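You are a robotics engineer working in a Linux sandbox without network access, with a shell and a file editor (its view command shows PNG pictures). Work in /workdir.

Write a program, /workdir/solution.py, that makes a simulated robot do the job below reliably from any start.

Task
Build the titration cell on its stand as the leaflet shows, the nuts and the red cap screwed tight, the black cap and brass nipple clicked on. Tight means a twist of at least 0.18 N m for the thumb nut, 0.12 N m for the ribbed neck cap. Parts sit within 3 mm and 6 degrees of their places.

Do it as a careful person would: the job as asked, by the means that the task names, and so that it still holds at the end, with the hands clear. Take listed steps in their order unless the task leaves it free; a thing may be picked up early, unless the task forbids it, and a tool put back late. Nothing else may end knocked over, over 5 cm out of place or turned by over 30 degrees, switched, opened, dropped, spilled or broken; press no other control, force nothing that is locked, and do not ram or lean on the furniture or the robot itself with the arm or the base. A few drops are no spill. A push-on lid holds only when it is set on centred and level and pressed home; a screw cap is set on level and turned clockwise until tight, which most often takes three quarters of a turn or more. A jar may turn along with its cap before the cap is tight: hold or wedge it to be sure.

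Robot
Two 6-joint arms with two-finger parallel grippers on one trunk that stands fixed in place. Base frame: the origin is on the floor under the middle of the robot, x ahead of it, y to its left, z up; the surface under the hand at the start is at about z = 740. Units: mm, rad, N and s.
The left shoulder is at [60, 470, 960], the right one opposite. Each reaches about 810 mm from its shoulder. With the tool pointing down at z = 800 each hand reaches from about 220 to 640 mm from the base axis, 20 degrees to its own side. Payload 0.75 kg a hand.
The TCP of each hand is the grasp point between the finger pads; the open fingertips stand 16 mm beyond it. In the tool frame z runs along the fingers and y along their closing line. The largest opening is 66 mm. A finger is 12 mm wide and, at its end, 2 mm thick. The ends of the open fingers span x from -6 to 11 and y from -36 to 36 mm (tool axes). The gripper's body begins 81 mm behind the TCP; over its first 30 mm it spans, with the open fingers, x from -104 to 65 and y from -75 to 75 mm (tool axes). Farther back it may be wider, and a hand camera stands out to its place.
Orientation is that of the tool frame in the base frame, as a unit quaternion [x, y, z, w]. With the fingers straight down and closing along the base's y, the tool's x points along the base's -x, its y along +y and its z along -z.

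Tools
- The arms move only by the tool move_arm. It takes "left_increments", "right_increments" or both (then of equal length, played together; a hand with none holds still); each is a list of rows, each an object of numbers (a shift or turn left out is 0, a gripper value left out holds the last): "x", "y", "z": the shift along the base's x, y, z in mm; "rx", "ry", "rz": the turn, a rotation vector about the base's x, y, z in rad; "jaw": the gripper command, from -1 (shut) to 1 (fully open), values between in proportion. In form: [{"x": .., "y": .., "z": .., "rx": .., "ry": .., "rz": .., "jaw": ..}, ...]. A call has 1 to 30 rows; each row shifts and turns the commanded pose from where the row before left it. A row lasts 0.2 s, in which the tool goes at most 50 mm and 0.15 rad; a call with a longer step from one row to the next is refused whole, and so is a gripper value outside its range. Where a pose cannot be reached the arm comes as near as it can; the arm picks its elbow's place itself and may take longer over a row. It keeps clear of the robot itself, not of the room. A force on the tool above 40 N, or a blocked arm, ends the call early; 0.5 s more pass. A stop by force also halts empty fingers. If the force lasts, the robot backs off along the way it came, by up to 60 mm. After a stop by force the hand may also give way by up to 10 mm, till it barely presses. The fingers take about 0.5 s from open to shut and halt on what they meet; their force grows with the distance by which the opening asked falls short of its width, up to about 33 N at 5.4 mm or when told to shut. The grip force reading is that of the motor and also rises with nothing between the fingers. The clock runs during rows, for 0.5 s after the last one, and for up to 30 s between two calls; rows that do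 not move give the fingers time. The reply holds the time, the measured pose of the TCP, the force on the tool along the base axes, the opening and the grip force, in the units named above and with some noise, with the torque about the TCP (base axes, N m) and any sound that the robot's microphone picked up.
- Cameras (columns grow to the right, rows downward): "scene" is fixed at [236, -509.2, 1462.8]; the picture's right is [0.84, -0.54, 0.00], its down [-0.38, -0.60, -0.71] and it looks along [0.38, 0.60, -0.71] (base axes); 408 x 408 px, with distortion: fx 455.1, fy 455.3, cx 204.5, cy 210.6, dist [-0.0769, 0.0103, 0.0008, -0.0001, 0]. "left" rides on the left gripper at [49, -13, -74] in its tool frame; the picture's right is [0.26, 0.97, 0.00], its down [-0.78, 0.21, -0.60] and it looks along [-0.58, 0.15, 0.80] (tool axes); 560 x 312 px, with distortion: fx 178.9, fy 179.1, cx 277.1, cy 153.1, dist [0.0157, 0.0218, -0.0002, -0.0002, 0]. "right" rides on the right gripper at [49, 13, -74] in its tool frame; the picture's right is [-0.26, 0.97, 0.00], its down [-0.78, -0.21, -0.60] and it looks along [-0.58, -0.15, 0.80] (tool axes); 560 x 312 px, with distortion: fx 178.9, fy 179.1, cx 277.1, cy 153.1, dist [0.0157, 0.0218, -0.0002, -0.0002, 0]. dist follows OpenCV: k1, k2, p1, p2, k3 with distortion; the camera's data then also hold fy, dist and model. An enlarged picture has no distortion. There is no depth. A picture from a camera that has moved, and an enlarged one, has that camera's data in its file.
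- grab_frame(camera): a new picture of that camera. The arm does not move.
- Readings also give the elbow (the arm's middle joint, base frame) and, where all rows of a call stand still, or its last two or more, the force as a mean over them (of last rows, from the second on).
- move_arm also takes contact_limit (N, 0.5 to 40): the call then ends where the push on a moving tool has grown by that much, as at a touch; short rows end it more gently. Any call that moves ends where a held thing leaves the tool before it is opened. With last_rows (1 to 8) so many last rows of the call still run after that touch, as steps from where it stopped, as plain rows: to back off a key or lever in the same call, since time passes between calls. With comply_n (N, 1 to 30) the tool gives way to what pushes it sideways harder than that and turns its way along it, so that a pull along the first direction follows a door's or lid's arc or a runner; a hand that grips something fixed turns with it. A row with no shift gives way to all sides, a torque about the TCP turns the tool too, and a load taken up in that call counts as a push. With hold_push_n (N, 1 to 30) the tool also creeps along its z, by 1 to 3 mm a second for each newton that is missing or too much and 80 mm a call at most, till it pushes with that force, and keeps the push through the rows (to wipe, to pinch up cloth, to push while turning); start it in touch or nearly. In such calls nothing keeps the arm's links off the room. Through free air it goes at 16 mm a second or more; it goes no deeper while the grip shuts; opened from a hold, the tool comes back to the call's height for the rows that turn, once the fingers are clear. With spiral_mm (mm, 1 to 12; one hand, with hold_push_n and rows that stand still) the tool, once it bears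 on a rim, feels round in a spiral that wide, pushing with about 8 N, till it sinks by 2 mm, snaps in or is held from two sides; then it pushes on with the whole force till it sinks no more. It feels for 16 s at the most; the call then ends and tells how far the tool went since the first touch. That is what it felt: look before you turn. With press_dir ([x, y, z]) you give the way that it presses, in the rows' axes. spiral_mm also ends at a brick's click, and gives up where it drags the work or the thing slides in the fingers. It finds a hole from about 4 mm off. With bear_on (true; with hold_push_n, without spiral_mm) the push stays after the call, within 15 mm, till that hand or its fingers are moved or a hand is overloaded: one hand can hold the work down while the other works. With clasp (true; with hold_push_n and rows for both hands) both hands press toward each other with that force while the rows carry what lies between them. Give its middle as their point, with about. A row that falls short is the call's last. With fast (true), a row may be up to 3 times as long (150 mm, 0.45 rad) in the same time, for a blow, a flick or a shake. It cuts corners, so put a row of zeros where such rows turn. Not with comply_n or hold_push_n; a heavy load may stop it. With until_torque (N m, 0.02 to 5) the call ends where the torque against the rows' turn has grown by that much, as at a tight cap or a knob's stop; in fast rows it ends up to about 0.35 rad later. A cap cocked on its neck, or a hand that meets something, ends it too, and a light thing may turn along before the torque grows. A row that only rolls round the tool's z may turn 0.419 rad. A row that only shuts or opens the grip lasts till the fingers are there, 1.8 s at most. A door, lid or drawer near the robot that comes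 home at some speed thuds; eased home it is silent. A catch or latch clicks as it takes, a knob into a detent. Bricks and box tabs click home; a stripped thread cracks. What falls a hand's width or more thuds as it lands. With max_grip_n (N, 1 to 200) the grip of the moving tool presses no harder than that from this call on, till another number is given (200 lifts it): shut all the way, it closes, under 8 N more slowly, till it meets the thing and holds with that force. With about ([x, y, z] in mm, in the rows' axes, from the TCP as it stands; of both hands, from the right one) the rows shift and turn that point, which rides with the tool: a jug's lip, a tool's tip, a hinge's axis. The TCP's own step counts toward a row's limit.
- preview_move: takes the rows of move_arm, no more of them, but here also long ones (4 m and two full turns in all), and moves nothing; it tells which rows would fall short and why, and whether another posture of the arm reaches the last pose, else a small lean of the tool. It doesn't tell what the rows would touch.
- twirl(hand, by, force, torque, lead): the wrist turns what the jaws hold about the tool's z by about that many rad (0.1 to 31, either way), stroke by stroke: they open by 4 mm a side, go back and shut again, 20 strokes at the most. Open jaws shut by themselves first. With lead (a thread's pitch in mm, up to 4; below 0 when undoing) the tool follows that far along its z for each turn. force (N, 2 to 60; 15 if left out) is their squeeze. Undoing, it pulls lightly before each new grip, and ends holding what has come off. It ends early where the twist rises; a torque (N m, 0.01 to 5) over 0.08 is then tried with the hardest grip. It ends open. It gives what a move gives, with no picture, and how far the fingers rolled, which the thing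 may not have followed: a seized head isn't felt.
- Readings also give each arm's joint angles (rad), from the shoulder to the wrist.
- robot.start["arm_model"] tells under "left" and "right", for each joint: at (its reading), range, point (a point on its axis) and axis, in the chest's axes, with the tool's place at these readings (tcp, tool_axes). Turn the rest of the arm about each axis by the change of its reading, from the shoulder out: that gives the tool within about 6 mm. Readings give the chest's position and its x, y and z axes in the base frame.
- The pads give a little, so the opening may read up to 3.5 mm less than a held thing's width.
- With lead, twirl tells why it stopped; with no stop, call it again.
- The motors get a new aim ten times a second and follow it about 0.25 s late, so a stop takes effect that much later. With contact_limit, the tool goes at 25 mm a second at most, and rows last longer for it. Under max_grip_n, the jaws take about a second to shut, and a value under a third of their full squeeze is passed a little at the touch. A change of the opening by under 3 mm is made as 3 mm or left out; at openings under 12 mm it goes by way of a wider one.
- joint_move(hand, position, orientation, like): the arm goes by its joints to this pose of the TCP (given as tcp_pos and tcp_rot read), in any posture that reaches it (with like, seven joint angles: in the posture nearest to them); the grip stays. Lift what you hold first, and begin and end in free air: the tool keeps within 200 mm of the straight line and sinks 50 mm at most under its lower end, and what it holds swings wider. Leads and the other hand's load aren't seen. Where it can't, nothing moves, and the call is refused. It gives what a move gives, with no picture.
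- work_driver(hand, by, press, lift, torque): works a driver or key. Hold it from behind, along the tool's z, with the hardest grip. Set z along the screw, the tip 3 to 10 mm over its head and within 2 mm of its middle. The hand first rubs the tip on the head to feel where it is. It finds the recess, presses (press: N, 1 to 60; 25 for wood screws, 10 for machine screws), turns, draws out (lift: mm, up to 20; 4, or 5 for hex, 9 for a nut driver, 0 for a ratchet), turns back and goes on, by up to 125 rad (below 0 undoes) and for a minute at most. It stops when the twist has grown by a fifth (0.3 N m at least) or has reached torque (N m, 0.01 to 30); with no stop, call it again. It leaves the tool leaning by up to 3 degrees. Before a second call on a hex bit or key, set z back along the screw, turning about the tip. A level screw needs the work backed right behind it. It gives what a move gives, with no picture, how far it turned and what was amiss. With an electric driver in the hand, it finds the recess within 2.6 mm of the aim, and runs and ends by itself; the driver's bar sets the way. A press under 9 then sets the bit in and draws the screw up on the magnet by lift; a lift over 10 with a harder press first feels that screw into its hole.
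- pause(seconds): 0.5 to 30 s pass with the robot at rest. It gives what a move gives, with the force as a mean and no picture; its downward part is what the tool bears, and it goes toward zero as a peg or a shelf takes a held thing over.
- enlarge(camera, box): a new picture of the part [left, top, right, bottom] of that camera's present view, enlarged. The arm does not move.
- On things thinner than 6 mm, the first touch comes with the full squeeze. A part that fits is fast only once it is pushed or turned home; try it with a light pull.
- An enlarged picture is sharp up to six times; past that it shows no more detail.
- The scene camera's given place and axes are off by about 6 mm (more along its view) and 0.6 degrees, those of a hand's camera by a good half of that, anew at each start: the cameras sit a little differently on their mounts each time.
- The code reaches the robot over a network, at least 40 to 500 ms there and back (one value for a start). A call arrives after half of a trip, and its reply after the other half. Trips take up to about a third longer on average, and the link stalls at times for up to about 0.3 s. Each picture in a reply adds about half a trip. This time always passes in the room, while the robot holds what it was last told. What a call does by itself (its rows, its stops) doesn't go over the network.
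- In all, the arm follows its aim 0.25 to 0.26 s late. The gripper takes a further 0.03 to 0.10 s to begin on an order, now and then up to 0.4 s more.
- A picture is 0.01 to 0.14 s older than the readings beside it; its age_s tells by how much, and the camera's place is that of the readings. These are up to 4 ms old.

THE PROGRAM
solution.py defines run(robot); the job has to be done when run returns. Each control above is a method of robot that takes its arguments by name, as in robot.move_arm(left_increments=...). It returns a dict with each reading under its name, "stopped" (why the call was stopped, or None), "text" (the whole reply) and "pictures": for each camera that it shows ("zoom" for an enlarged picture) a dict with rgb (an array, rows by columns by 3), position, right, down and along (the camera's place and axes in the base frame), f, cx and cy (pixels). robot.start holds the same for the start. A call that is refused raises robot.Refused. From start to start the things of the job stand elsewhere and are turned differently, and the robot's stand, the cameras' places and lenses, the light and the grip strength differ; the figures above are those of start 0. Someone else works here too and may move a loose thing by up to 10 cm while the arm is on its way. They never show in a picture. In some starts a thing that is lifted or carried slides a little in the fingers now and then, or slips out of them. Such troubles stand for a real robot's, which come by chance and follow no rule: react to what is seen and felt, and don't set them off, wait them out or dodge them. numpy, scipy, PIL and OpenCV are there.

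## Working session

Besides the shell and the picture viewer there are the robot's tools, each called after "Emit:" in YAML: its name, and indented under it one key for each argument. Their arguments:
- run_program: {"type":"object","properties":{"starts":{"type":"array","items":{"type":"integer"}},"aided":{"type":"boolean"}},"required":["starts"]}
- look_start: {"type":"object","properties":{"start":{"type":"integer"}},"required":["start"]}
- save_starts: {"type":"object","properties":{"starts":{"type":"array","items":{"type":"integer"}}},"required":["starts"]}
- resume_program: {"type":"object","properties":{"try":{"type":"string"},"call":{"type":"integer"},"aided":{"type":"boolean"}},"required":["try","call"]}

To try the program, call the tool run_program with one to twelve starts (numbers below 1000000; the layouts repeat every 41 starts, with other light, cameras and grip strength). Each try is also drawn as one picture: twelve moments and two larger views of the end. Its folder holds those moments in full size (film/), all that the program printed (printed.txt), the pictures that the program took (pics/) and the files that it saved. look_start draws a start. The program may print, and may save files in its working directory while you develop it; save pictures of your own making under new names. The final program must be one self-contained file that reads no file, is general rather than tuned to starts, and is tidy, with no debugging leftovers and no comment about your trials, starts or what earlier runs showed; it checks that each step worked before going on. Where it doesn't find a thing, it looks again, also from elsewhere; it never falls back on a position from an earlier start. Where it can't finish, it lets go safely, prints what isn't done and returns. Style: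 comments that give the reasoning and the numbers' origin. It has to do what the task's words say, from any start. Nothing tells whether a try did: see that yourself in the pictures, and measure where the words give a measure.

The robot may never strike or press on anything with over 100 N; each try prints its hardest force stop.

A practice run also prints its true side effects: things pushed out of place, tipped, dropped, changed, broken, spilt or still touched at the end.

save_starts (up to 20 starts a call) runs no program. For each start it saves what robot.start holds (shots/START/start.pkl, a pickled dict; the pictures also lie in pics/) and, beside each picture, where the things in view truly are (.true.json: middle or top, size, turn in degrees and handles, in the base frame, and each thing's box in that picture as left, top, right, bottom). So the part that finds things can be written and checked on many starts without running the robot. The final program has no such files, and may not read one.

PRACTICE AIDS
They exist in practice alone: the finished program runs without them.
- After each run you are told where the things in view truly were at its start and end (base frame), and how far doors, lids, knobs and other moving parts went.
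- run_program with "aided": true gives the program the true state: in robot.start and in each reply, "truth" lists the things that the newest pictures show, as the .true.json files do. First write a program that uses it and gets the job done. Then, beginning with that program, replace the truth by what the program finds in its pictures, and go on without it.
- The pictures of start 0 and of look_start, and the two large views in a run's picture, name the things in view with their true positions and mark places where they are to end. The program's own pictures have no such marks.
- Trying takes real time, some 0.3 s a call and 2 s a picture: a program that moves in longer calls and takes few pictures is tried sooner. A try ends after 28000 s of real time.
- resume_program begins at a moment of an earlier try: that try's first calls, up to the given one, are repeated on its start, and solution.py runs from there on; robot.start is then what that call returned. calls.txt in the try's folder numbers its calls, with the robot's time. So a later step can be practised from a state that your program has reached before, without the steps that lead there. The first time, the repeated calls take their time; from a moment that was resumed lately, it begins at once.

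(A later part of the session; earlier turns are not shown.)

```bash
cd /workdir && cat src/10_geometry.py src/20_parts.py src/30_belief.py
```

```text
import collections
import contextlib
import itertools

import cv2
import numpy as np
from scipy.spatial import ConvexHull
from scipy.spatial.transform import Rotation

EX, EY, EZ = np.eye(3)
DEG = np.pi / 180


class Trouble(Exception):
    """The job cannot go on; the text says why."""


class Hitch(Trouble):
    """Something went otherwise than planned, which calls for a new look and a new try."""


# ----------------------------------------------------------------------------
# Geometry. Lengths are in mm and angles in rad; a pose is a pair (p, R).
# ----------------------------------------------------------------------------

def norm(v):
    return np.linalg.norm(v, axis=-1)


def unit(v):
    v = np.asarray(v, float)
    return v / np.maximum(norm(v), 1e-12)[..., None]


def wrap(angle):
    return (angle + np.pi) % (2 * np.pi) - np.pi


def turn(w):
    """The rotation matrix of a rotation vector."""
    return cv2.Rodrigues(np.asarray(w, float))[0]


def rotvec(R):
    return Rotation.from_matrix(R).as_rotvec()


def ry(angle):
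    c, s = np.cos(angle), np.sin(angle)
    return np.array([[c, 0, s], [0, 1, 0], [-s, 0, c]])


def rz(angle):
    c, s = np.cos(angle), np.sin(angle)
    return np.array([[c, -s, 0], [s, c, 0], [0, 0, 1]])


def bearing(v):
    return np.arctan2(v[1], v[0])


def swing(a, b):
    """The shortest rotation that takes the direction a to the direction b."""
    axis = np.cross(a, b)
    return turn(unit(axis) * np.arctan2(norm(axis), np.dot(a, b)))


def lean(R):
    """The angle between a frame's z and its parent's."""
    return np.arccos(np.clip(R[2, 2], -1, 1))


def tool(azimuth, tilt, roll=0.0):
    """A hand pointing down, its fingers then swung out by tilt toward azimuth."""
    return rz(azimuth) @ ry(np.pi - tilt) @ rz(roll)


def twist_map(p, R, about):
    """Takes a small shift and turn of the point p, in the axes R, to the
    shift of the point `about` and the turn, in the base's axes."""
    return np.block([[R, np.cross(R.T, about - p).T], [np.zeros((3, 3)), R]])


class Lathe:
    """A solid of revolution about z: a closed profile of (radius, height),
    running outward along the bottom, up the outside and back over the top.

    glass: hides nothing.  plain: corners that leave no line in a picture.
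    lines: further circles that do.  drawn=False: only blocks views and moves.
    """

    def __init__(self, profile, at=(0, 0, 0), glass=False, plain=(), lines=(), drawn=True):
        self.profile, self.at = np.array(profile, float), np.array(at, float)
        self.glass, self.plain, self.lines, self.drawn = glass, plain, lines, drawn
        self.sides = np.roll(self.profile, -1, 0) - self.profile
        self.radius = self.profile[:, 0].max()
        self.corners = self.at + list(itertools.product(
            (-self.radius, self.radius), (-self.radius, self.radius),
            (self.profile[:, 1].min(), self.profile[:, 1].max())))

    def edges(self, eye, step):
        """Points, tangents and outward normals of its circles and its outline."""
        def ring(r, z, normal, a):
            c, s = np.cos(a), np.sin(a)
            return (np.stack([r * c, r * s, z + 0 * a], 1), np.stack([-s, c, 0 * a], 1),
                    np.stack([normal[0] * c, normal[0] * s, normal[1] + 0 * a], 1))

        def around(r):
            count = max(12, int(2 * np.pi * r / step))
            return (np.arange(count) + 0.5) * 2 * np.pi / count

        eye = eye - self.at
        normals = unit(self.sides[:, ::-1] * [1, -1])
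        found = [ring(r, z, (0.7, 0.7), around(r)) for r, z in self.lines]
        for i, ((r, z), side, normal) in enumerate(zip(self.profile, self.sides, normals)):
            if r > 0 and i not in self.plain:
                found.append(ring(r, z, unit(normal + normals[i - 1]), around(r)))
            # The outline of a cone is the two lines where a ray just grazes it.
            if side[1] > 0.5 * step:
                cos = (r - normal[1] * (eye[2] - z) / normal[0]) / max(norm(eye[:2]), 1e-6)
                count = max(1, int(norm(side) / step))
                k = (np.arange(count) + 0.5) / count
                for sign in (1, -1) if abs(cos) < 1 else ():
                    a = np.full(count, bearing(eye) + sign * np.arccos(cos))
                    P, _, N = ring(r + k * side[0], z + k * side[1], normal, a)
                    found.append((P, ring(0, 0, unit(side), a)[2], N))
        P, T, N = (np.vstack(a) for a in zip(*found))
        return P + self.at, T, N

    def hides(self, eye, P):
        """Which of the sight lines from the eye to the points it cuts."""
        hidden = np.zeros(len(P), bool)
        o, d = eye - self.at, P - eye
        dd, od, oo = (d[:, :2] ** 2).sum(1) + 1e-9, d[:, :2] @ o[:2], o[:2] @ o[:2]
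        near = np.flatnonzero(oo - od * od / dd < self.radius ** 2)
        if self.glass or not len(near):
            return hidden
        dd, od, dz = dd[near], od[near], d[near, 2] + 1e-9
        for (r0, z0), (r1, z1) in zip(self.profile, self.profile + self.sides):
            if abs(z1 - z0) < 1e-6:
                t = (z0 - o[2]) / dz
                rr = oo + 2 * t * od + t * t * dd
                hidden[near] |= (t > 0) & (t < 1) & ((rr - r0 * r0) * (rr - r1 * r1) < 0)
            elif r0 + r1 > 0:
                k = (r1 - r0) / (z1 - z0)
                m = r0 + k * (o[2] - z0)
                a, b = dd - (k * dz) ** 2 + 1e-12, od - m * k * dz
                square = b * b - a * (oo - m * m)
                for sign in (1, -1):
                    t = (sign * np.sqrt(np.maximum(square, 0)) - b) / a
                    z = o[2] + t * dz
                    hidden[near] |= (square > 0) & (t > 0) & (t < 1) & ((z - z0) * (z - z1) < 0)
        return hidden

    def distance(self, P):
        """From the points to its surface; below zero inside."""
        d = (np.c_[norm((P - self.at)[:, :2]), P[:, 2] - self.at[2]])[:, None] - self.profile
        t = np.clip((d * self.sides).sum(2) / ((self.sides ** 2).sum(1) + 1e-9), 0, 1)
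        level = d[..., 1] / (self.sides[:, 1] + 1e-9)
        crossed = (level >= 0) & (level < 1) & (d[..., 0] < level * self.sides[:, 0])
        return norm(d - t[..., None] * self.sides).min(1) * np.where(crossed.sum(1) % 2, -1, 1)


class Hull:
    """The convex solid spanned by some corners. It blocks views and moves."""
    drawn = False

    def __init__(self, corners):
        self.corners = np.array(corners, float)
        self.mesh = ConvexHull(self.corners)
        self.planes = np.unique(self.mesh.equations.round(6), axis=0)

    def hides(self, eye, P):
        rate = (P - eye) @ self.planes[:, :3].T + 1e-9
        t = -(self.planes[:, :3] @ eye + self.planes[:, 3]) / rate
        enter = np.where(rate < 0, t, 0).max(1)
        return np.maximum(enter, 0) < np.where(rate > 0, t, 1).min(1).clip(max=1)

    def distance(self, P):
        return (P @ self.planes[:, :3].T + self.planes[:, 3]).max(1)


class Block(Hull):
    """A box between two corners. Rounded edges show only as its outline."""

    def __init__(self, low, high, drawn=True, rounding=0.0):
        self.middle, self.half = np.add(high, low) / 2, np.subtract(high, low) / 2
        self.drawn, self.rounding = drawn, rounding
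        signs = np.array(list(itertools.product((1, -1), repeat=3)))
        super().__init__(np.vstack([self.middle + signs * (self.half - rounding * (1 - axis))
                                    for axis in np.eye(3)[:3 if rounding else 1]]))

    def edges(self, eye, step):
        found, axes, inner = [(np.zeros((0, 3)),) * 3], np.eye(3), self.half - self.rounding
        for a, s1, s2 in itertools.product(range(3), (1, -1), (1, -1)):
            count = max(1, int(2 * inner[a] / step))
            k = (2 * np.arange(count)[:, None] + 1) / count - 1
            side = s1 * axes[a - 1] + s2 * axes[a - 2]
            at, normal = self.middle + side * inner, 0.7 * side
            if self.rounding:
                normal = unit(np.cross(axes[a], at - eye))
                normal *= np.sign(normal @ side)
            if (normal * side >= 0).all():
                found.append((at + self.rounding * normal + k * axes[a] * inner, axes[a] + 0 * k, normal + 0 * k))
        return tuple(np.vstack(a) for a in zip(*found))

    def distance(self, P):
        out = abs(P - self.middle) - self.half
        return norm(np.maximum(out, 0)) + np.minimum(out.max(1), 0)


def skin(solid, step):
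    """Points about `step` apart on a solid's surface."""
    found = []
    if isinstance(solid, Lathe):
        for corner, side in zip(solid.profile, solid.sides):
            for r, z in np.linspace(corner, corner + side, 2 + int(norm(side) / step))[1:]:
                a = np.linspace(0, 2 * np.pi, 1 + int(2 * np.pi * r / step), endpoint=False)
                found.append(solid.at + np.c_[r * np.cos(a), r * np.sin(a), z + 0 * a])
        return np.vstack(found)
    for triangle in solid.corners[solid.mesh.simplices]:
        n = 1 + int(2 * norm(triangle - triangle[[1, 2, 0]]).max() / step)
        found.append(np.array([(i, j, n - i - j) for i in range(n + 1) for j in range(n + 1 - i)]) / n @ triangle)
    P = np.vstack(found)
    return np.vstack([solid.corners, P[np.unique((P // step).astype(int), axis=0, return_index=True)[1]]])


# ----------------------------------------------------------------------------
# The parts. Their sizes were measured by fitting outlines to enlarged pictures.
# A part's origin lies on its axis, in the face that bears it when it is fitted.
# ----------------------------------------------------------------------------

TABLE = 740.0


class Grip:
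    """Where the fingers take a thing.

    band: the heights between which they may hold it.  width: its thickness there.
    at: the upright line that they close on.  wall: or the radius of a wall round
    that line.
    """

    def __init__(self, band, width, at=(0, 0), wall=0.0):
        self.band, self.width, self.at, self.wall = band, width, at, wall

    def places(self, R):
        """For a hand turned so in the thing's axes, where it has the middle of its
        pads (x = 3.5) on the line and their lowest corner at the foot of the band.
        The tips go well past the line; short of it they squeeze a round thing out."""
        low, high = self.band
        middle, past, cos, sin = (low + min(high, low + 16)) / 2, 8, -R[2, 2], norm(R[:2, 2])
        if cos > 0.5:
            past = max((middle - low - 5 * sin) / cos, 4.5)
            middle = low + 5 * sin + past * cos
        return [[*self.at, middle] - R @ [3.5, y, 16 - past] for y in {self.wall, -self.wall}]


class Kind:
    """What is alike in all things of one sort.

    colour: what catches the eye on it, if anything does.  patch: the middle and
    radius of that, if it is not the whole.  keyed: its turn about z matters.
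    bold: how strong its edges are against those of most things.
    """

    def __init__(self, solids, grip=None, colour=None, patch=None, keyed=False, bold=1.0):
        self.solids, self.grip, self.colour, self.keyed, self.bold = solids, grip, colour, keyed, bold
        self.skin = np.vstack([skin(s, 3 + np.ptp(s.corners[:, 0]) / 30) for s in solids])
        self.foot, self.top = self.skin[:, 2].min(), self.skin[:, 2].max()
        self.radius = norm(self.skin[:, :2]).max()
        self.patch = np.array(patch or (0, 0, (self.foot + self.top) / 2, self.radius))

    def rests(self):
        """The turns in which it can lie on a level top: upright, on its side, upside
        down. On an end it stays only if it may lean by 11 degrees without toppling."""
        if self.keyed:
            return [np.eye(3)]
        outline = np.c_[norm(self.skin[:, :2]), self.skin[:, 2] - self.skin[:, 2].mean()].round(2)
        hull, faces = ConvexHull(np.vstack([outline, outline * [-1, 1]])), []
        for ends, (out, up, offset) in zip(hull.points[hull.simplices], hull.equations):
            along = ends @ [up, -out]
            faces.append((min(-along.min(), along.max()) / -offset, np.arctan2(out, -up)))
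        side = max(face for face in faces if 1 < face[1] < 2.1)[1]
        ends = [abs(angle) for margin, angle in faces if margin > 0.2 and abs(np.sin(angle)) < 0.01]
        return [ry(angle) for angle in sorted([side, *ends])]


def tube(bore, outside, low, high, **options):
    return Lathe([(bore, low), (outside, low), (outside, high), (bore, high)], **options)


def rod(*outline, **options):
    """A solid through these (radius, height) corners, from the bottom up."""
    return Lathe([(0, outline[0][1]), *outline, (0, outline[-1][1])], **options)


def mark(radius, height, x, y):
    """A circle that shows on a face."""
    return Lathe([(0, height - 0.1), (radius, height), (0, height)], (x, y, 0), glass=True)


# Colours as View.tints measures them against the bench top.
BLACK, BLUE, BRASS = (0.05, -0.03, -0.42), (-0.39, 0.54, -0.3), (0.27, -0.72, -0.18)
GREEN, ORANGE, RED = (-0.65, -0.45, -0.33), (0.63, -1.0, -0.12), (1.05, 0.0, -0.25)
PALE_BLUE, YELLOW = (-0.19, 0.28, -0.16), (0.24, -1.22, -0.17)

PORTS = {"green": (-16.5, -16.5), "yellow": (16.5, 16.5), "blue": (-16.5, 16.5)}
NECK = (16.5, -16.5)
POSTS = ((-55, 0), (55, 0))

STAND = Kind([Block((-74.9, -64.8, 0), (74.9, 64.8, 40), rounding=3.8),
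              Lathe([(26.53, 40), (33.8, 40), (33.8, 52), (28.45, 52), (26.53, 50)])]
             + [rod((3.95, 40), (3.95, 144.7), (2.8, 147), at=(*at, 0)) for at in POSTS],
             Grip((43, 52), 7.3, wall=30.15), BLACK, (0, 0, 47, 40), keyed=True)
TRAY = Kind([Block((-105.4, -52.4, 0), (110, 47.9, 10))], None, PALE_BLUE, (0, 0, 10, 70), keyed=True)
RACK = Kind([Block((-105, -20, 78), (105, 20, 89.7)), Block((-105, -35, 0), (105, 35, 7)),
             Block((-105, -20, 7), (-97, 20, 78)), Block((97, -20, 7), (105, 20, 78))],
            None, YELLOW, (75, 0, 102, 12), keyed=True)      # its patch is the indicator in it
LEAFLET = Kind([Block((0, -211, 0), (3, 211, 303))], keyed=True)

HEAD = Kind([Block((-37, -37, 0), (37, 37, 14)), Block((37, -17, 0), (71, 17, 14)),
             Block((-71, -17, 0), (-37, 17, 14)), tube(5.3, 7.5, 14, 28, at=(*NECK, 0), plain=(0,))]
            + [mark(4.6, 14, *at) for at in POSTS]
            + [mark(r, 14, *at) for at in PORTS.values() for r in (8.63, 14.45)],
            Grip((16.5, 28), 15.5, at=NECK), YELLOW, (*PORTS["yellow"], 14, 18), keyed=True)
CUP = Kind([Lathe([(0, 0), (25, 0), (25, 16), (33, 28), (33, 74.6), (31, 74.6), (31, 29), (23, 17), (23, 3), (0, 3)],
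                  glass=True, plain=(2, 3, 5, 6, 7, 8), lines=[(33, z) for z in (34.5, 46.5, 58.5)])],
           Grip((62, 74.6), 3.5, wall=32), bold=0.85)
GASKET = Kind([Lathe([(35.2, -6), (37.4, -6), (37.4, 3.9), (30.2, 3.9), (30.2, 0), (35.2, 0)])],
              Grip((-2, 3.9), 7.2, wall=33.8), ORANGE, (0, 0, 0, 45), bold=1.2)
SPACER = Kind([Lathe([(4.4, 0), (8.92, 0), (8.92, 79.3), (6.2, 79.3), (4.4, 77)])], Grip((52, 75), 17.8),
              patch=(0, 0, 40, 24))
STIR_BAR = Kind([rod((2.2, 0), (3.85, 1.3), (4.45, 4), (4.45, 21), (3.85, 23.7), (2.2, 25), plain=(3, 4))],
                Grip((8, 17), 8.9), patch=(0, 0, 12.5, 9))
NUT = Kind([Lathe([(4.3, 0), (8.3, 0), (8.3, 4.9), (13.8, 4.9), (13.8, 15.7), (4.3, 15.7)])],
           Grip((3.5, 15.7), 27.6), BLACK)
SEPTUM = Kind([rod((4.8, -9.6), (4.8, 0), (7.55, 0), (7.55, 5.1))], Grip((0, 5.1), 15.1), bold=0.92)
RED_CAP = Kind([Lathe([(8.3, 0), (12.43, 0), (12.43, 19.9), (4.4, 19.9), (4.4, 17), (8.3, 17)])],
               Grip((6, 19.9), 24.8), RED)
SLEEVE = Kind([Lathe([(5.55, -12.5), (8.2, -12.5), (8.2, 0), (10.44, 0), (10.44, 8.5), (7.3, 8.5), (5.55, 6.5)])],
              Grip((1.5, 8.5), 20.9))
GAS_INLET = Kind([rod((8.86, 0), (8.86, 19.7), (3.96, 19.7), (3.96, 27), (3, 28)),
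                  rod((2.5, -74), (2.5, -25), (4.8, -20), (4.8, 0))], Grip((6, 19.7), 17.7), GREEN, (0, 0, 10, 11))
INDICATOR = Kind([rod((8.9, 0), (8.9, 23.8), (3.96, 23.8), (3.96, 31), (3, 32)),
                  rod((3, -72), (4.8, -70), (4.8, 0), glass=True)], Grip((8, 23.8), 17.8), YELLOW, (0, 0, 12, 11))
GENERATOR = Kind([Lathe([(0, 0), (9.41, 0), (9.41, 27), (6.22, 27), (5.04, 25.8), (5.04, 14), (0, 14)],
                        lines=[(9.41, 13.5)]),
                  rod((3, -74), (4.8, -72), (4.8, 0), glass=True)], Grip((10, 27), 18.8), BLUE, (0, 0, 13, 11))
NIPPLE = Kind([Lathe([(4.2, 0), (7.48, 0), (7.48, 12.7), (2.9, 12.7), (2.9, 20), (2.2, 25.1), (0, 25.1), (0, 9),
                      (4.2, 9)], plain=(4,), lines=[(7.48, 8.6)])], Grip((3, 12.7), 15), BRASS)
BLACK_CAP = Kind([Lathe([(4.2, 0), (7.97, 0), (7.97, 14.9), (6, 17), (0, 17), (0, 9), (4.2, 9)],
                        lines=[(7.97, 9.2)])], Grip((3.5, 14.9), 15.9), BLACK)
BEAD_TUBE = Kind([rod((4.6, -11), (4.6, 0), (9, 0), (10.5, 2.8), (10.5, 33), (8, 37.2), plain=(4, 5)),
                  tube(5.5, 8, 37.2, 47.3, glass=True)], Grip((14, 32), 21), patch=(0, 0, 18, 18))
STOPPER = Kind([rod((4.8, -10), (4.8, 0), (7.87, 0), (7.87, 11.2))], Grip((2, 11.2), 15.7))

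# The tray's pockets, 55 mm apart and 6 deep, and the rack's holes, 50 mm apart.
POCKETS = {"first sleeve": (SLEEVE, -82.5, -27.5), "second sleeve": (SLEEVE, -27.5, -27.5),
           "third sleeve": (SLEEVE, 27.5, -27.5), "septum": (SEPTUM, 82.5, -27.5),
           "first spacer": (SPACER, -82.5, 27.5), "second spacer": (SPACER, -27.5, 27.5),
           "stir bar": (STIR_BAR, 27.5, 27.5), "stopper": (STOPPER, 82.5, 27.5)}
HOLES = {"gas inlet": (GAS_INLET, -75), "generator": (GENERATOR, -25),
         "bead tube": (BEAD_TUBE, 25), "indicator": (INDICATOR, 75)}
# In the order of the search: what has been found is not taken for something smaller.
LOOSE = {"head": HEAD, "gasket": GASKET, "red cap": RED_CAP, "first nut": NUT, "second nut": NUT,
         "black cap": BLACK_CAP, "nipple": NIPPLE, "cup": CUP}

# The gripper in the tool's axes, carved from pictures of it. A finger's y
# counts from its inner face.
FINGER = Hull([(x, y, z) for z, xs, ys in (
    (16, (-1.5, 8.5), (0, 2)), (0, (-8, 12.5), (0, 8.5)), (-30, (-21, 22), (2, 22)),
    (-48, (-28, 30), (4, 25.5)), (-70, (-21, 22), (5, 27))) for x in xs for y in ys])
PALM = [Hull([(i * x, j * y, z) for x, y in ((22, 75), (38, 30)) for i in (1, -1) for j in (1, -1)
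              for z in (-70, -106)]),
        Block((-38, -32, -200), (38, 32, -106), drawn=False),
        Block((-104, -30, -150), (-38, 30, -92), drawn=False),
        Block((40, -24, -92), (63, 24, -68), drawn=False)]
FINGER_SKIN = np.vstack([(P := skin(FINGER, 2.5))[P[:, 2] > -5], (P := skin(FINGER, 6))[P[:, 2] <= -5]])
PALM_SKIN = np.vstack([skin(solid, 9) for solid in PALM])
LINK = rod((45, -45), (45, 345), drawn=False)


# ----------------------------------------------------------------------------
# What is known, and how well. One Kalman filter holds the errors of the arms'
# readings, of the cameras' mounts and of the place of every thing, so that
# each picture both finds things and calibrates the robot.
# ----------------------------------------------------------------------------

class Belief:
    def __init__(self):
        self.cov = np.zeros((0, 0))
        self.owners = []

    def enlist(self, owner, spread):
        first = len(self.cov)
        owner.belief, owner.states = self, slice(first, first + len(spread))
        self.cov = np.pad(self.cov, (0, len(spread)))
        self.owners.append(owner)
        self.reset(owner.states, spread)

    def reset(self, states, spread):
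        self.fade(states, 0.0, spread)

    def fade(self, states, keep, spread):
        """Keeps a share of what is known of these states; the rest is new chance."""
        self.cov[states] *= keep
        self.cov[:, states] *= keep
        self.cov[states, states] += (1 - keep ** 2) * np.diag(np.square(spread))

    def update(self, A, prior, found, information):
        """The quantities A x, whose covariance was `prior`, came out as
        `found` in a fit that added this much information."""
        gain = np.linalg.solve(prior, A @ self.cov).T
        after = np.linalg.inv(np.linalg.inv(prior) + information)
        change = gain @ found
        self.cov -= gain @ (prior - after) @ gain.T
        self.cov = (self.cov + self.cov.T) / 2
        for owner in self.owners:
            owner.absorb(change[owner.states])


class Frame:
    """A pose in a parent's axes; its six states are a shift and a turn."""

    def __init__(self, belief, parent, p, R, spread):
        self.parent, self.p, self.R = parent, np.array(p, float), np.array(R, float)
        belief.enlist(self, spread)

    def base(self):
        return self.parent.pose() if self.parent else (np.zeros(3), np.eye(3))

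    def pose(self):
        p, R = self.base()
        return p + R @ self.p, R @ self.R

    def point(self, *local):
        p, R = self.pose()
        return p + R @ local

    def jacobian(self, about):
        """How the states shift the point `about` of this frame, and turn it."""
        J = self.parent.jacobian(about) if self.parent else np.zeros((6, len(self.belief.cov)))
        p, R = self.base()
        J[:, self.states] += twist_map(p + R @ self.p, R, about)
        return J

    def absorb(self, change):
        self.p, self.R = self.p + change[:3], turn(change[3:]) @ self.R

    def put(self, parent, p, R, spread):
        self.parent, self.p, self.R = parent, np.array(p, float), np.array(R, float)
        self.belief.reset(self.states, spread)

    def hand_to(self, parent, spread):
        """Stays where it is, but goes with another parent from now on."""
        (p, R), (p0, R0) = self.pose(), parent.pose()
        self.put(parent, (p - p0) @ R0, R0.T @ R, spread)

    def loosen(self, spread):
        self.belief.cov[self.states, self.states] += np.diag(np.square(spread))

    def supports(self):
        """Itself, what it rests on, and so on down to the bench."""
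        return [self] + (self.parent.supports() if self.parent else [])

    def rides_on(self, other):
        return self is other or (self.parent is not None and self.parent.rides_on(other))


class Body:
    """Solids at a pose."""

    def __init__(self, solids, p, R):
        self.solids, self.p, self.R = solids, p, R
        self.corners = np.vstack([s.corners for s in solids]) @ R.T + p
        low, high = self.corners.min(0), self.corners.max(0)
        self.middle, self.size = (low + high) / 2, norm(high - low) / 2

    def moved(self, twist, about):
        W = turn(twist[3:])
        return Body(self.solids, about + W @ (self.p - about) + twist[:3], W @ self.R)

    def local(self, P):
        return (P - self.p) @ self.R

    def edges(self, eye, step):
        found = [s.edges(self.local(eye), step) for s in self.solids if s.drawn]
        P, T, N = (np.vstack(a) @ self.R.T for a in zip(*found))
        return P + self.p, T, N

    def hides(self, eye, P):
        hidden = np.zeros(len(P), bool)
        near = np.flatnonzero(norm(np.cross(unit(P - eye), self.middle - eye)) < self.size)
        for solid in self.solids if len(near) else ():
            hidden[near] |= solid.hides(self.local(eye), self.local(P[near]))
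        return hidden

    def clearance(self, P, far):
        """The least distance to the points, or `far` if that is less."""
        Q = self.local(P[norm(P - self.middle) < self.size + far])
        for solid in self.solids if len(Q) else ():
            near = ((Q > solid.corners.min(0) - far) & (Q < solid.corners.max(0) + far)).all(1)
            if near.any():
                far = min(far, solid.distance(Q[near]).min())
        return far


class Thing(Frame):
    """A thing of the job. Its home is the pocket or hole that it comes from, if any."""

    def __init__(self, belief, name, kind, home):
        super().__init__(belief, None, np.zeros(3), np.eye(3), np.zeros(6))
        self.name, self.kind, self.home = name, kind, home

    def body(self):
        return Body(self.kind.solids, *self.pose())
```

```bash
cd /workdir && cat src/40_arm.py src/60_bench.py
```

```text
# ----------------------------------------------------------------------------
# The arms.
# ----------------------------------------------------------------------------

# Link lengths and the upper arm's crook, as they follow from the joints'
# points in robot.start["arm_model"].
UPPER_ARM, FOREARM, HAND, CROOK = 305.85, 300.0, 199.8, 0.19597
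OPENING = 66.0

# How far the real hand may be from the readings. The task's "2 to 6 degrees"
# are mostly fixed offsets of the joints; then come bending under the arm's
# weight (rad per N m) and the shoulder's place and lean.
ARM_SPREAD = [0.035] * 6 + [0, 3e-4, 5e-4, 5e-3, 5e-3, 0] + [2, 2, 2, 0.004, 0.004, 0]
# What that model leaves over; it is new after about 100 mm of travel.
SLACK_SPREAD = [0.25] * 3 + [0.0015] * 3

# A joint stops short of its aim: it sags (rad per N m of weight), and its
# friction holds it back against the way it moves (rad, and rad per N m).
# These are first guesses; Arm.lag learns the rest from the readings.
SAG = np.array([0, -2.4, -1.3, -15, 0, 0]) / 1000
DRAG = np.array([2.6, 7.0, 7.5, 2.0, 3.0, 3.0]) / 1000
LOAD_DRAG = np.array([0, 1.2, 0, 0, 0, 0]) / 1000
# The joints' stiffness (N m per rad), from their lag while the hand presses.
STIFFNESS = np.array([180, 250, 550, 25, 40, 19])


class Arm:
    """Steers the real hand, not the command, and is the frame of that hand."""
    parent = None
    rides_on = Frame.rides_on
    point = Frame.point

    def __init__(self, robot, belief, side):
        self.robot, self.side, self.sign = robot, side, 1 if side == "right" else -1
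        model = robot.start["arm_model"][side]
        self.shoulder = np.add(model["point"][1], robot.start["chest position"])
        self.limits = np.delete(model["range"], 2, 0)      # the third joint is a dummy
        # Near a straight wrist its two rolls race each other, and the hand strays
        # from its readings by degrees. The wrist is therefore kept bent one way.
        self.limits[4, 0] = 0.31
        self.q = np.delete(model["at"], 2)
        self.gap, self.force = robot.start[side + "_finger_gap"], np.zeros(3)
        self.errors = np.zeros(len(ARM_SPREAD) + len(SLACK_SPREAD))
        belief.enlist(self, ARM_SPREAD + SLACK_SPREAD)
        self.way, self.lag = np.ones(6), np.zeros((2, 6))
        self.aim = self.command = self.other = None
        self.held = 0.0      # the opening with which it holds a thing
        self.shut = self.snapped = False

    # --- kinematics ---

    def chain(self, q):
        """The hand's pose, and each joint's axis and a point on it."""
        swung = rz(self.sign * q[0])
        elbow = self.shoulder + swung @ ry(q[1] + CROOK)[:, 2] * UPPER_ARM
        fore = swung @ ry(q[1] + q[2])
        wrist = elbow + fore[:, 2] * FOREARM
        rolled = fore @ rz(self.sign * q[3])
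        R = rolled @ ry(q[4]) @ rz(self.sign * q[5])
        axes = np.array([self.sign * EZ, swung[:, 1], swung[:, 1],
                         self.sign * fore[:, 2], rolled[:, 1], self.sign * R[:, 2]])
        pivots = np.array([self.shoulder, self.shoulder, elbow, wrist, wrist, wrist])
        return wrist + R[:, 2] * HAND, R, axes, pivots

    def rates(self, q):
        p, _, axes, pivots = self.chain(q)
        return np.vstack([np.cross(axes, p - pivots).T, axes.T])

    def weight(self, q):
        """Torque of the arm's weight at each joint (N m), from rough masses (kg)."""
        _, R, axes, pivots = self.chain(q)
        shoulder, elbow, wrist = pivots[1:4]
        places = np.array([(shoulder + elbow) / 2, (elbow + wrist) / 2, wrist, wrist + 80 * R[:, 2]])
        masses = np.array([1.2, 1.0, 0.4, 0.9]) * (np.arange(6)[:, None] <= [1, 2, 3, 5])
        moments = masses @ places - masses.sum(1)[:, None] * pivots
        return -9.81e-3 * (moments[:, 1] * axes[:, 0] - moments[:, 0] * axes[:, 1])

    def bent(self, q):
        return q + self.errors[:6] + self.errors[6:12] * self.weight(q)

    def pose(self, q=None):
        """Where the real hand is at these readings."""
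        p, R, _, _ = self.chain(self.bent(self.q if q is None else q))
        W, e = turn(self.errors[15:18]), self.errors
        return self.shoulder + W @ (p - self.shoulder) + e[12:15] + e[18:21], turn(e[21:]) @ W @ R

    def solve(self, p, R):
        """The readings at which the real hand has this pose; None if out of reach."""
        W, e = turn(self.errors[15:18]), self.errors
        R = W.T @ turn(-e[21:]) @ R
        wrist = (p - e[12:15] - e[18:21] - self.shoulder) @ W - R[:, 2] * HAND
        cos = (wrist @ wrist - UPPER_ARM ** 2 - FOREARM ** 2) / (2 * UPPER_ARM * FOREARM)
        # Nearly straight, the elbow answers a mm with a degree; folded up, the
        # hand comes too near the upper arm and the trunk.
        if not -0.75 < cos < 0.985:
            return None
        bend = np.arccos(cos)
        rise = (np.arctan2(norm(wrist[:2]), wrist[2])
                - np.arctan2(FOREARM * np.sin(bend), UPPER_ARM + FOREARM * cos))
        M = (rz(bearing(wrist)) @ ry(rise + bend)).T @ R
        q = np.array([self.sign * bearing(wrist), rise - CROOK, bend + CROOK,
                      self.sign * bearing(M[:, 2]), lean(M), self.sign * np.arctan2(M[2, 1], -M[2, 0])])
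        q = q - (self.bent(q) - q)
        return q if ((q > self.limits[:, 0] + 0.03) & (q < self.limits[:, 1] - 0.03)).all() else None

    def strain(self, q):
        """How awkward a posture is, counted like mm of clearance: a nearly straight elbow
        or wrist, a forearm rolled over, and most of all a joint with no way left to go."""
        if q is None:
            return np.inf
        bend, spare = q[2] - CROOK, np.minimum(q - self.limits[:, 0], self.limits[:, 1] - q).min()
        return (12 * max(0, 0.65 - bend) + 10 * max(0, 0.55 - q[4]) + 0.5 * abs(q[3])
                + 80 * max(0, 0.35 - bend, 0.13 - spare))

    def jacobian(self, about):
        J = np.zeros((6, len(self.belief.cov)))
        p = self.pose()[0]
        at_hand = twist_map(p, np.eye(3), about)
        joints = at_hand @ self.rates(self.bent(self.q))
        J[:, self.states] = np.hstack([joints, joints * self.weight(self.q),
                                       twist_map(self.shoulder, np.eye(3), about), at_hand])
        return J

    def absorb(self, change):
        self.errors += change

    def bodies(self, q=None):
        """Its two fingers, its palm and its two links."""
        q = self.q if q is None else q
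        (p, R), joints = self.pose(q), self.chain(self.bent(q))[3][1:4]
        return ([Body([FINGER], p + s * R[:, 1] * self.gap / 2, R * [1, s, 1]) for s in (1, -1)] + [Body(PALM, p, R)]
                + [Body([LINK], a, swing(EZ, unit(b - a))) for a, b in zip(joints, joints[1:])])

    def sharpened(self, q, p, R=None):
        """Joint readings come in whole mrad; a pose read with them is finer."""
        p0, R0, _, _ = self.chain(q)
        J = self.rates(q)
        A, b = [np.eye(6) / 4e-4, J[:3] / 0.08], [np.zeros(6), (p - p0) / 0.08]
        if R is not None:
            A, b = [np.eye(6) / 4e-3, J[:3] / 0.05, J[3:] / 2e-4], [b[0], (p - p0) / 0.05, rotvec(R @ R0.T) / 2e-4]
        return q + np.linalg.lstsq(np.vstack(A), np.concatenate(b), rcond=None)[0]

    def note(self, reply):
        q = self.sharpened(np.delete(reply[self.side + "_joint angles"], 2), reply[self.side + "_tcp_pos"])
        keep = np.exp(-norm(self.rates(q) @ (q - self.q) * [1, 1, 1, 200, 200, 200]) / 100)
        self.belief.fade(slice(self.states.stop - 6, self.states.stop), keep, SLACK_SPREAD)
        self.errors[18:] *= keep
        self.q, self.gap = q, reply[self.side + "_finger_gap"]
        self.force = np.array(reply.get(self.side + "_mean force", reply[self.side + "_ft_force"]))

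    # --- motion ---

    def call(self, name, **arguments):
        try:
            reply = getattr(self.robot, name)(**arguments)
        except self.robot.Refused as refusal:
            raise Hitch("the robot refused a move: %s" % refusal)
        self.note(reply)
        self.other.note(reply)
        self.snapped |= "snap" in reply["text"]
        return reply

    def lead(self, q, push=np.zeros(3)):
        """By how much the aim has to be ahead for the joints to come to q and push so.
        A goal beyond what the hand touches would not do for a push: the shoulder
        stays behind, the wrist goes on, and the push is askew."""
        weight = self.weight(q)
        return (SAG * weight + self.way * (DRAG + LOAD_DRAG * abs(weight))
                + (self.lag[0] * (1 - self.way) + self.lag[1] * (1 + self.way)) / 2
                + push @ self.rates(q)[:3] / 1000 / STIFFNESS)

    def relax(self):
        """Aims at where the hand would stay without friction, so that it neither
        presses on what it holds nor creeps when it is shaken."""
        self.way = np.zeros(6)
        self.send(self.rows([self.q + self.lead(self.q)]))

    def anchor(self):
        """Rows only add to the command, which no reading gives. A joint move to where
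        the hand is makes the command known; where that fails, the reading is near it.
        An elbow that has snapped through is bent back on the way."""
        self.aim = self.q + self.lead(self.q) + max(CROOK + 0.15 - self.q[2], 0) * np.array([0, -0.5, 1, 0, -0.5, 0])
        p, R, _, _ = self.chain(self.aim)
        try:
            failed = self.call("joint_move", hand=self.side, position=p.tolist(), like=np.insert(self.aim, 2, 0).tolist(),
                               orientation=Rotation.from_matrix(R).as_quat().tolist())["stopped"]
        except Hitch:
            failed = True
        self.aim = self.q if failed else self.aim
        self.command = self.chain(self.aim)[:2]

    def rows(self, aims, most=0.13):
        """Rows through these joint aims, split to stay under 50 mm and `most` rad."""
        rows = []
        for aim in aims:
            steps = np.array([self.rates(q) @ (aim - self.aim) for q in (self.aim, (self.aim + aim) / 2, aim)])
            count = 1 + int(max(norm(steps[:, :3]).max() / 42, norm(steps[:, 3:]).max() / most))
            for q in np.linspace(self.aim, aim, count + 1)[1:]:
                (p, R, _, _), (p0, R0) = self.chain(q), self.command
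                # Rounded as the robot rounds them, or the command would drift.
                shift, spin = (p - p0).round(1), (rotvec(R @ R0.T) / DEG).round(2) * DEG
                self.command = p0 + shift, turn(spin) @ R0
                rows.append(dict(zip(("x", "y", "z", "rx", "ry", "rz"), np.r_[shift, spin].tolist())))
            self.aim = aim
        return rows

    def send(self, rows, **options):
        for first in range(0, len(rows), 30):
            reply = self.call("move_arm", **{self.side + "_increments": rows[first:first + 30]}, **options)
            reply["stopped"] = reply["stopped"] or "out of reach" in reply["text"]
            if reply["stopped"]:
                self.anchor()
                break
        if self.gap < min(0.5 * self.held, 2.5):
            self.held = 0.0
            raise Hitch("it slipped out of the %s hand" % self.side)
        return reply

    def follow(self, path, learn=0.6, jaw=None, push=np.zeros(3)):
        """Through these readings, one to a row, with friction allowed for."""
        aims, last = [], self.q
        for q in path:
            self.way = np.where(abs(q - last) > 5e-4, np.sign(q - last), self.way)
            aims.append(q + self.lead(q, push))
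            last = q
        rows = self.rows(aims)
        if jaw is not None and not self.held:
            rows[0]["jaw"], self.shut = float(2 * jaw / OPENING - 1), False
        if self.send(rows)["stopped"]:
            raise Hitch("the %s arm was stopped on its way" % self.side)
        # Each aim also has some chance error, so only a share of a miss is learnt.
        miss = learn * np.clip(path[-1] - self.q, -0.02, 0.02)
        self.lag = np.clip(self.lag + miss * (0.75 + np.outer([-0.25, 0.25], self.way)), -0.05, 0.05)

    def bear(self, q, force):
        """Pushes straight down from q."""
        return self.send(self.rows([q + self.lead(q, -force * EZ)]))

    def roll(self, to, step, **options):
        """Turns the last joint alone, `step` rad to a row; the others rest on their friction."""
        return self.send(self.rows([np.r_[self.aim[:5], self.sign * to]], step), **options)

    def joint_path(self, start, goal, step=30):
        """Evenly in the joints, about `step` mm to a row."""
        change = goal - start
        span = max(norm(self.rates((start + goal) / 2)[:3] @ change), abs(change).max() * 250)
        return list(np.linspace(start, goal, 2 + int(span / step))[1:])

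    def line(self, start, goal, step=10):
        """Straight from one pose to another; None if some of it is out of reach."""
        shift, spin = goal[0] - start[0], rotvec(goal[1] @ start[1].T)
        count = 1 + int(max(norm(shift), norm(spin) * 150) / step)
        path = [self.solve(start[0] + k * shift, turn(k * spin) @ start[1])
                for k in np.arange(1, count + 1) / count]
        return None if any(q is None for q in path) else path

    def eased(self, path):
        """The same path with its last step drawn out, so that nothing overshoots."""
        before = path[-2] if len(path) > 1 else self.q
        return path[:-1] + [before + k * (path[-1] - before) for k in (0.6, 0.9, 1)]

    def jaw(self, opening):
        self.held, self.shut = 0.0, not opening
        self.send([{"jaw": float(2 * opening / OPENING - 1)}, {}])

    def let_go(self):
        if self.shut:
            self.jaw(min(self.gap + 10, OPENING))


# ----------------------------------------------------------------------------
# The bench: what stands where, how a hand gets somewhere, where to look from.
# ----------------------------------------------------------------------------

# The play of a part in a pocket or a hole.
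SLOT_SPREAD = [0.6, 0.6, 0.2, 0.015, 0.015, 0]


def compose(a, b):
    return a[0] + a[1] @ b[0], a[1] @ b[1]


def inverse(a):
    return -a[0] @ a[1], a[1].T


def raised(pose, height):
    return pose[0] + height * EZ, pose[1]


class Seat:
    """Where a part belongs, on another or (with no base) on the bench, and how far
    above that it comes free. keyed: it may not be turned about the vertical.
    play: by how much the fingers open there."""

    def __init__(self, base, at, entry, R=np.eye(3), keyed=False, play=8.0):
        self.base, self.at, self.entry, self.R = base, np.array(at, float), entry, R
        self.keyed, self.play = keyed, play

    def pose(self, spin=0.0):
        p, R = self.base.pose() if self.base else (np.zeros(3), np.eye(3))
        return p + R @ self.at, rz(bearing(R[:, 0]) + spin) @ self.R


class Room:
    """What one hand, and what it carries, has to keep clear of. alone: for planning a
    place of work, which the other arm will leave.  berth: more room round all things."""
    # The robot keeps its arms apart, and off its trunk (which ends at x = 160), by
    # their readings; these may be 25 mm off.
    ARMS_APART, TRUNK = 25, 170

    def __init__(self, bench, arm, skip=(), also=(), alone=False, berth=0):
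        self.arm, self.berth, self.trunk = arm, berth, self.TRUNK + 15 * alone
        things = [t for t in bench.things if t not in skip]
        self.standing = [t.body() for t in things if not t.rides_on(arm)]
        self.other = [] if alone else arm.other.bodies() + list(also)
        self.cargo = [t.kind.skin @ t.R.T + t.p for t in things if t.parent is arm]

    def left(self, q, gap=None, far=25.0):
        """The clearance at these joint readings, if it is under `far`."""
        arm, aside = self.arm, EY * (self.arm.gap if gap is None else gap) / 2
        p, R = arm.pose(q)
        P = np.vstack([FINGER_SKIN + aside, FINGER_SKIN * [1, -1, 1] - aside, PALM_SKIN, *self.cargo]) @ R.T + p
        forearm = np.linspace(*arm.chain(arm.bent(q))[3][2:4], 8)
        far = min(far, P[:, 2].min() - TABLE, P[:, 0].min() - self.trunk)
        for bodies, extra in ((self.standing, self.berth), (self.other, self.ARMS_APART)):
            for body in bodies:
                if norm(body.middle - p) < body.size + 280:
                    far = body.clearance(P, far + extra) - extra
                if body.corners[:, 2].max() > forearm[:, 2].min() - 100:
                    far = body.clearance(forearm, far + extra + LINK.radius) - extra - LINK.radius
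        return far


class Bench:
    def __init__(self, robot):
        self.robot, self.belief = robot, Belief()
        self.named, self.things = {}, []      # all things, and those whose place is known
        self.left, self.right = self.arms = [Arm(robot, self.belief, side) for side in ("left", "right")]
        self.left.other, self.right.other = self.right, self.left
        self.scene = Camera(robot, self.belief, "scene", self.arms)
        for arm in self.arms:
            arm.camera = Camera(robot, self.belief, arm.side, self.arms, arm)
            arm.anchor()

    def add(self, name, kind, home=None):
        """A thing in its pocket or hole, or else about the middle of the bench."""
        thing = self.named[name] = Thing(self.belief, name, kind, home)
        thing.put(*((home.base, home.at) if home else (None, (480, 50, TABLE))), np.eye(3), SLOT_SPREAD)
        return thing

    def family(self, thing):
        return [t for t in self.named.values() if t.rides_on(thing)]

    # --- moving ---

    def rest(self, arm):
        """High up at its own side, clear of the other arm's work."""
        return arm.solve(np.array([330, -arm.sign * 330, 1020.0]), tool(arm.sign * 0.5, 0.2))

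    def shaft(self, arm, room, q):
        """Ways straight up from a posture, by rising height, that are no tighter than it."""
        ways, start, spare = [[q]], arm.pose(q), room.left(q)
        least = min(max(spare - 2.5, min(spare - 1, -1.5)), 12)
        for height in (30, 60, 100, 150, 210):
            last = arm.pose(ways[-1][-1])
            # Where the arm is too short to rise straight, the hand draws back as it rises.
            for back in (0, 20, 50):
                goal = last[0] + back * unit(arm.shoulder - last[0]) * [1, 1, 0]
                leg = arm.line(last, (np.r_[goal[:2], start[0][2] + height], start[1]), 12)
                if leg and min(room.left(s) for s in leg) > least:
                    ways.append(ways[-1] + leg)
                    break
            else:
                break
        return ways

    def back_out(self, arm, room):
        """A short move out of a tight place, in the direction that gains the most room."""
        p, R = arm.pose()
        legs = [arm.line((p, R), (p + 25 * unit(way), R), 6)
                for way in itertools.product((0, -1, 1), (0, -1, 1), (1, 0)) if any(way)]
        if any(legs) and room.left(arm.q) < 12:
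            arm.follow(max(filter(None, legs), key=lambda leg: np.mean([room.left(q) for q in leg])), learn=0)

    def go(self, arm, goal, jaw=None):
        """Up as far as need be, across with 18 mm to spare, and down to the goal."""
        if goal is None:
            raise Hitch("the %s hand cannot reach its goal" % arm.side)
        room, best = Room(self, arm), (2.0, None)
        gap = max(arm.gap, jaw or 0)

        def routes():
            yield [arm.q], [], [goal]
            ups, downs = self.shaft(arm, room, arm.q), self.shaft(arm, room, goal)
            pairs = sorted(itertools.product(ups, downs), key=lambda pair: len(pair[0]) + len(pair[1]))
            yield from ((up, [], down) for up, down in pairs[1:])
            yield from ((up, [self.rest(arm)], down) for up, down in pairs)

        for up, via, down in routes():
            stops, spare = [up[-1], *via, down[-1]], 18.0
            across = [q for a, b in zip(stops, stops[1:]) for q in arm.joint_path(a, b, 25)]
            for q in [up[-1], *across[::-1]]:
                spare = room.left(q, gap, spare)
                if spare <= best[0]:
                    break
            else:
                best = spare, (up, across, down)
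                if spare >= 18:
                    break
        if best[1] is None:
            self.back_out(arm, room)
            raise Hitch("the %s arm has no free way" % arm.side)
        up, across, down = best[1]
        if len(up) > 1:
            arm.follow(up[1:], learn=0)
        arm.follow(arm.eased(across), jaw=jaw)
        if len(down) > 1:
            arm.follow(arm.eased(down[-2::-1]))

    def park(self, arm):
        if abs(arm.q - self.rest(arm)).max() > 0.1:
            self.go(arm, self.rest(arm))

    # --- looking ---

    def blockers(self, view, skip=()):
        return view.hands + [t.body() for t in self.things if t not in skip]

    def vantage(self, arm, target, bodies, radius, unlike=(), also=(), near=190):
        """Goes where its camera sees most of the bodies within `radius` of the
        target, from a side unlike the given sight lines. False if nowhere."""
        room, camera, options = Room(self, arm, also=also), arm.camera, []
        jaw = None if arm.held else OPENING
        blockers = [b for b in room.standing + room.other[:5] if norm(b.middle - target) < b.size + 250]
        sight = camera.R @ SIGHT
        for swung, tilt, distance in itertools.product(
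                (0, -0.35, 0.35, -0.7, 0.7), (0.2, 0.45, 0.7, 0.9, 1.1), (near, near + 45, near + 100)):
            R = tool(bearing(target - arm.shoulder) + swung, tilt)
            q = arm.solve(target - R @ (camera.p + sight * distance), R)
            if q is not None:
                novelty = min([norm(np.cross(R @ sight, unit(line))) for line in unlike] + [0.9])
                worth = novelty * np.sin(1.2 * tilt + 0.6) * (near / distance) ** 0.5 - 0.02 * arm.strain(q)
                options.append((worth - 0.03 * abs(q - arm.q).max(), q, target - R @ sight * distance))
        best, best_q = 0.0, None
        for worth, q, eye in sorted(options, key=lambda option: -option[0]):
            if worth > best and room.left(q, jaw) >= 22:
                share = 1.0
                for body in bodies:
                    P, _, N = body.edges(eye, 2 + radius / 10)
                    P = (P + 0.05 * N + 0.8 * unit(eye - P))[norm(P - target) < radius]
                    P = P[~body.hides(eye, P)]
                    count = len(P)
                    for blocker in blockers:
                        P = P[~blocker.hides(eye, P)]
                    share *= (len(P) + 1) / (count + 1)
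                if worth * share > best:
                    best, best_q = worth * share, q
        if best_q is not None:
            self.go(arm, best_q, jaw)
        return best_q is not None

    def fit(self, view, *things, judged=1, least=0.4):
        """Lays the things on the view. True, and learnt from, if the first so many
        show edges along at least this share of their outline."""
        view.refresh()
        fit = Fit(view, things, self.blockers(view, things)).run()
        count = fit.count[:judged]
        good = count.sum() >= 12 and fit.support[:judged] @ count > least * count.sum()
        if good:
            fit.accept()
        return good

    def try_out(self, view, thing, guesses, spread):
        """Fits a thing from the best of some guesses (parent, p, R). True if it is there."""
        def merit(guess):
            thing.put(*guess, spread)
            fit = Fit(view, [thing], self.blockers(view, [thing])).run(2)
            # By chance, an outline lies on some edge along about a third of its length.
            return (fit.support[0] - 0.35) * fit.count[0]

        view.refresh()
        thing.put(*max(guesses, key=merit), spread)
        return self.fit(view, thing, least=0.48)
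```

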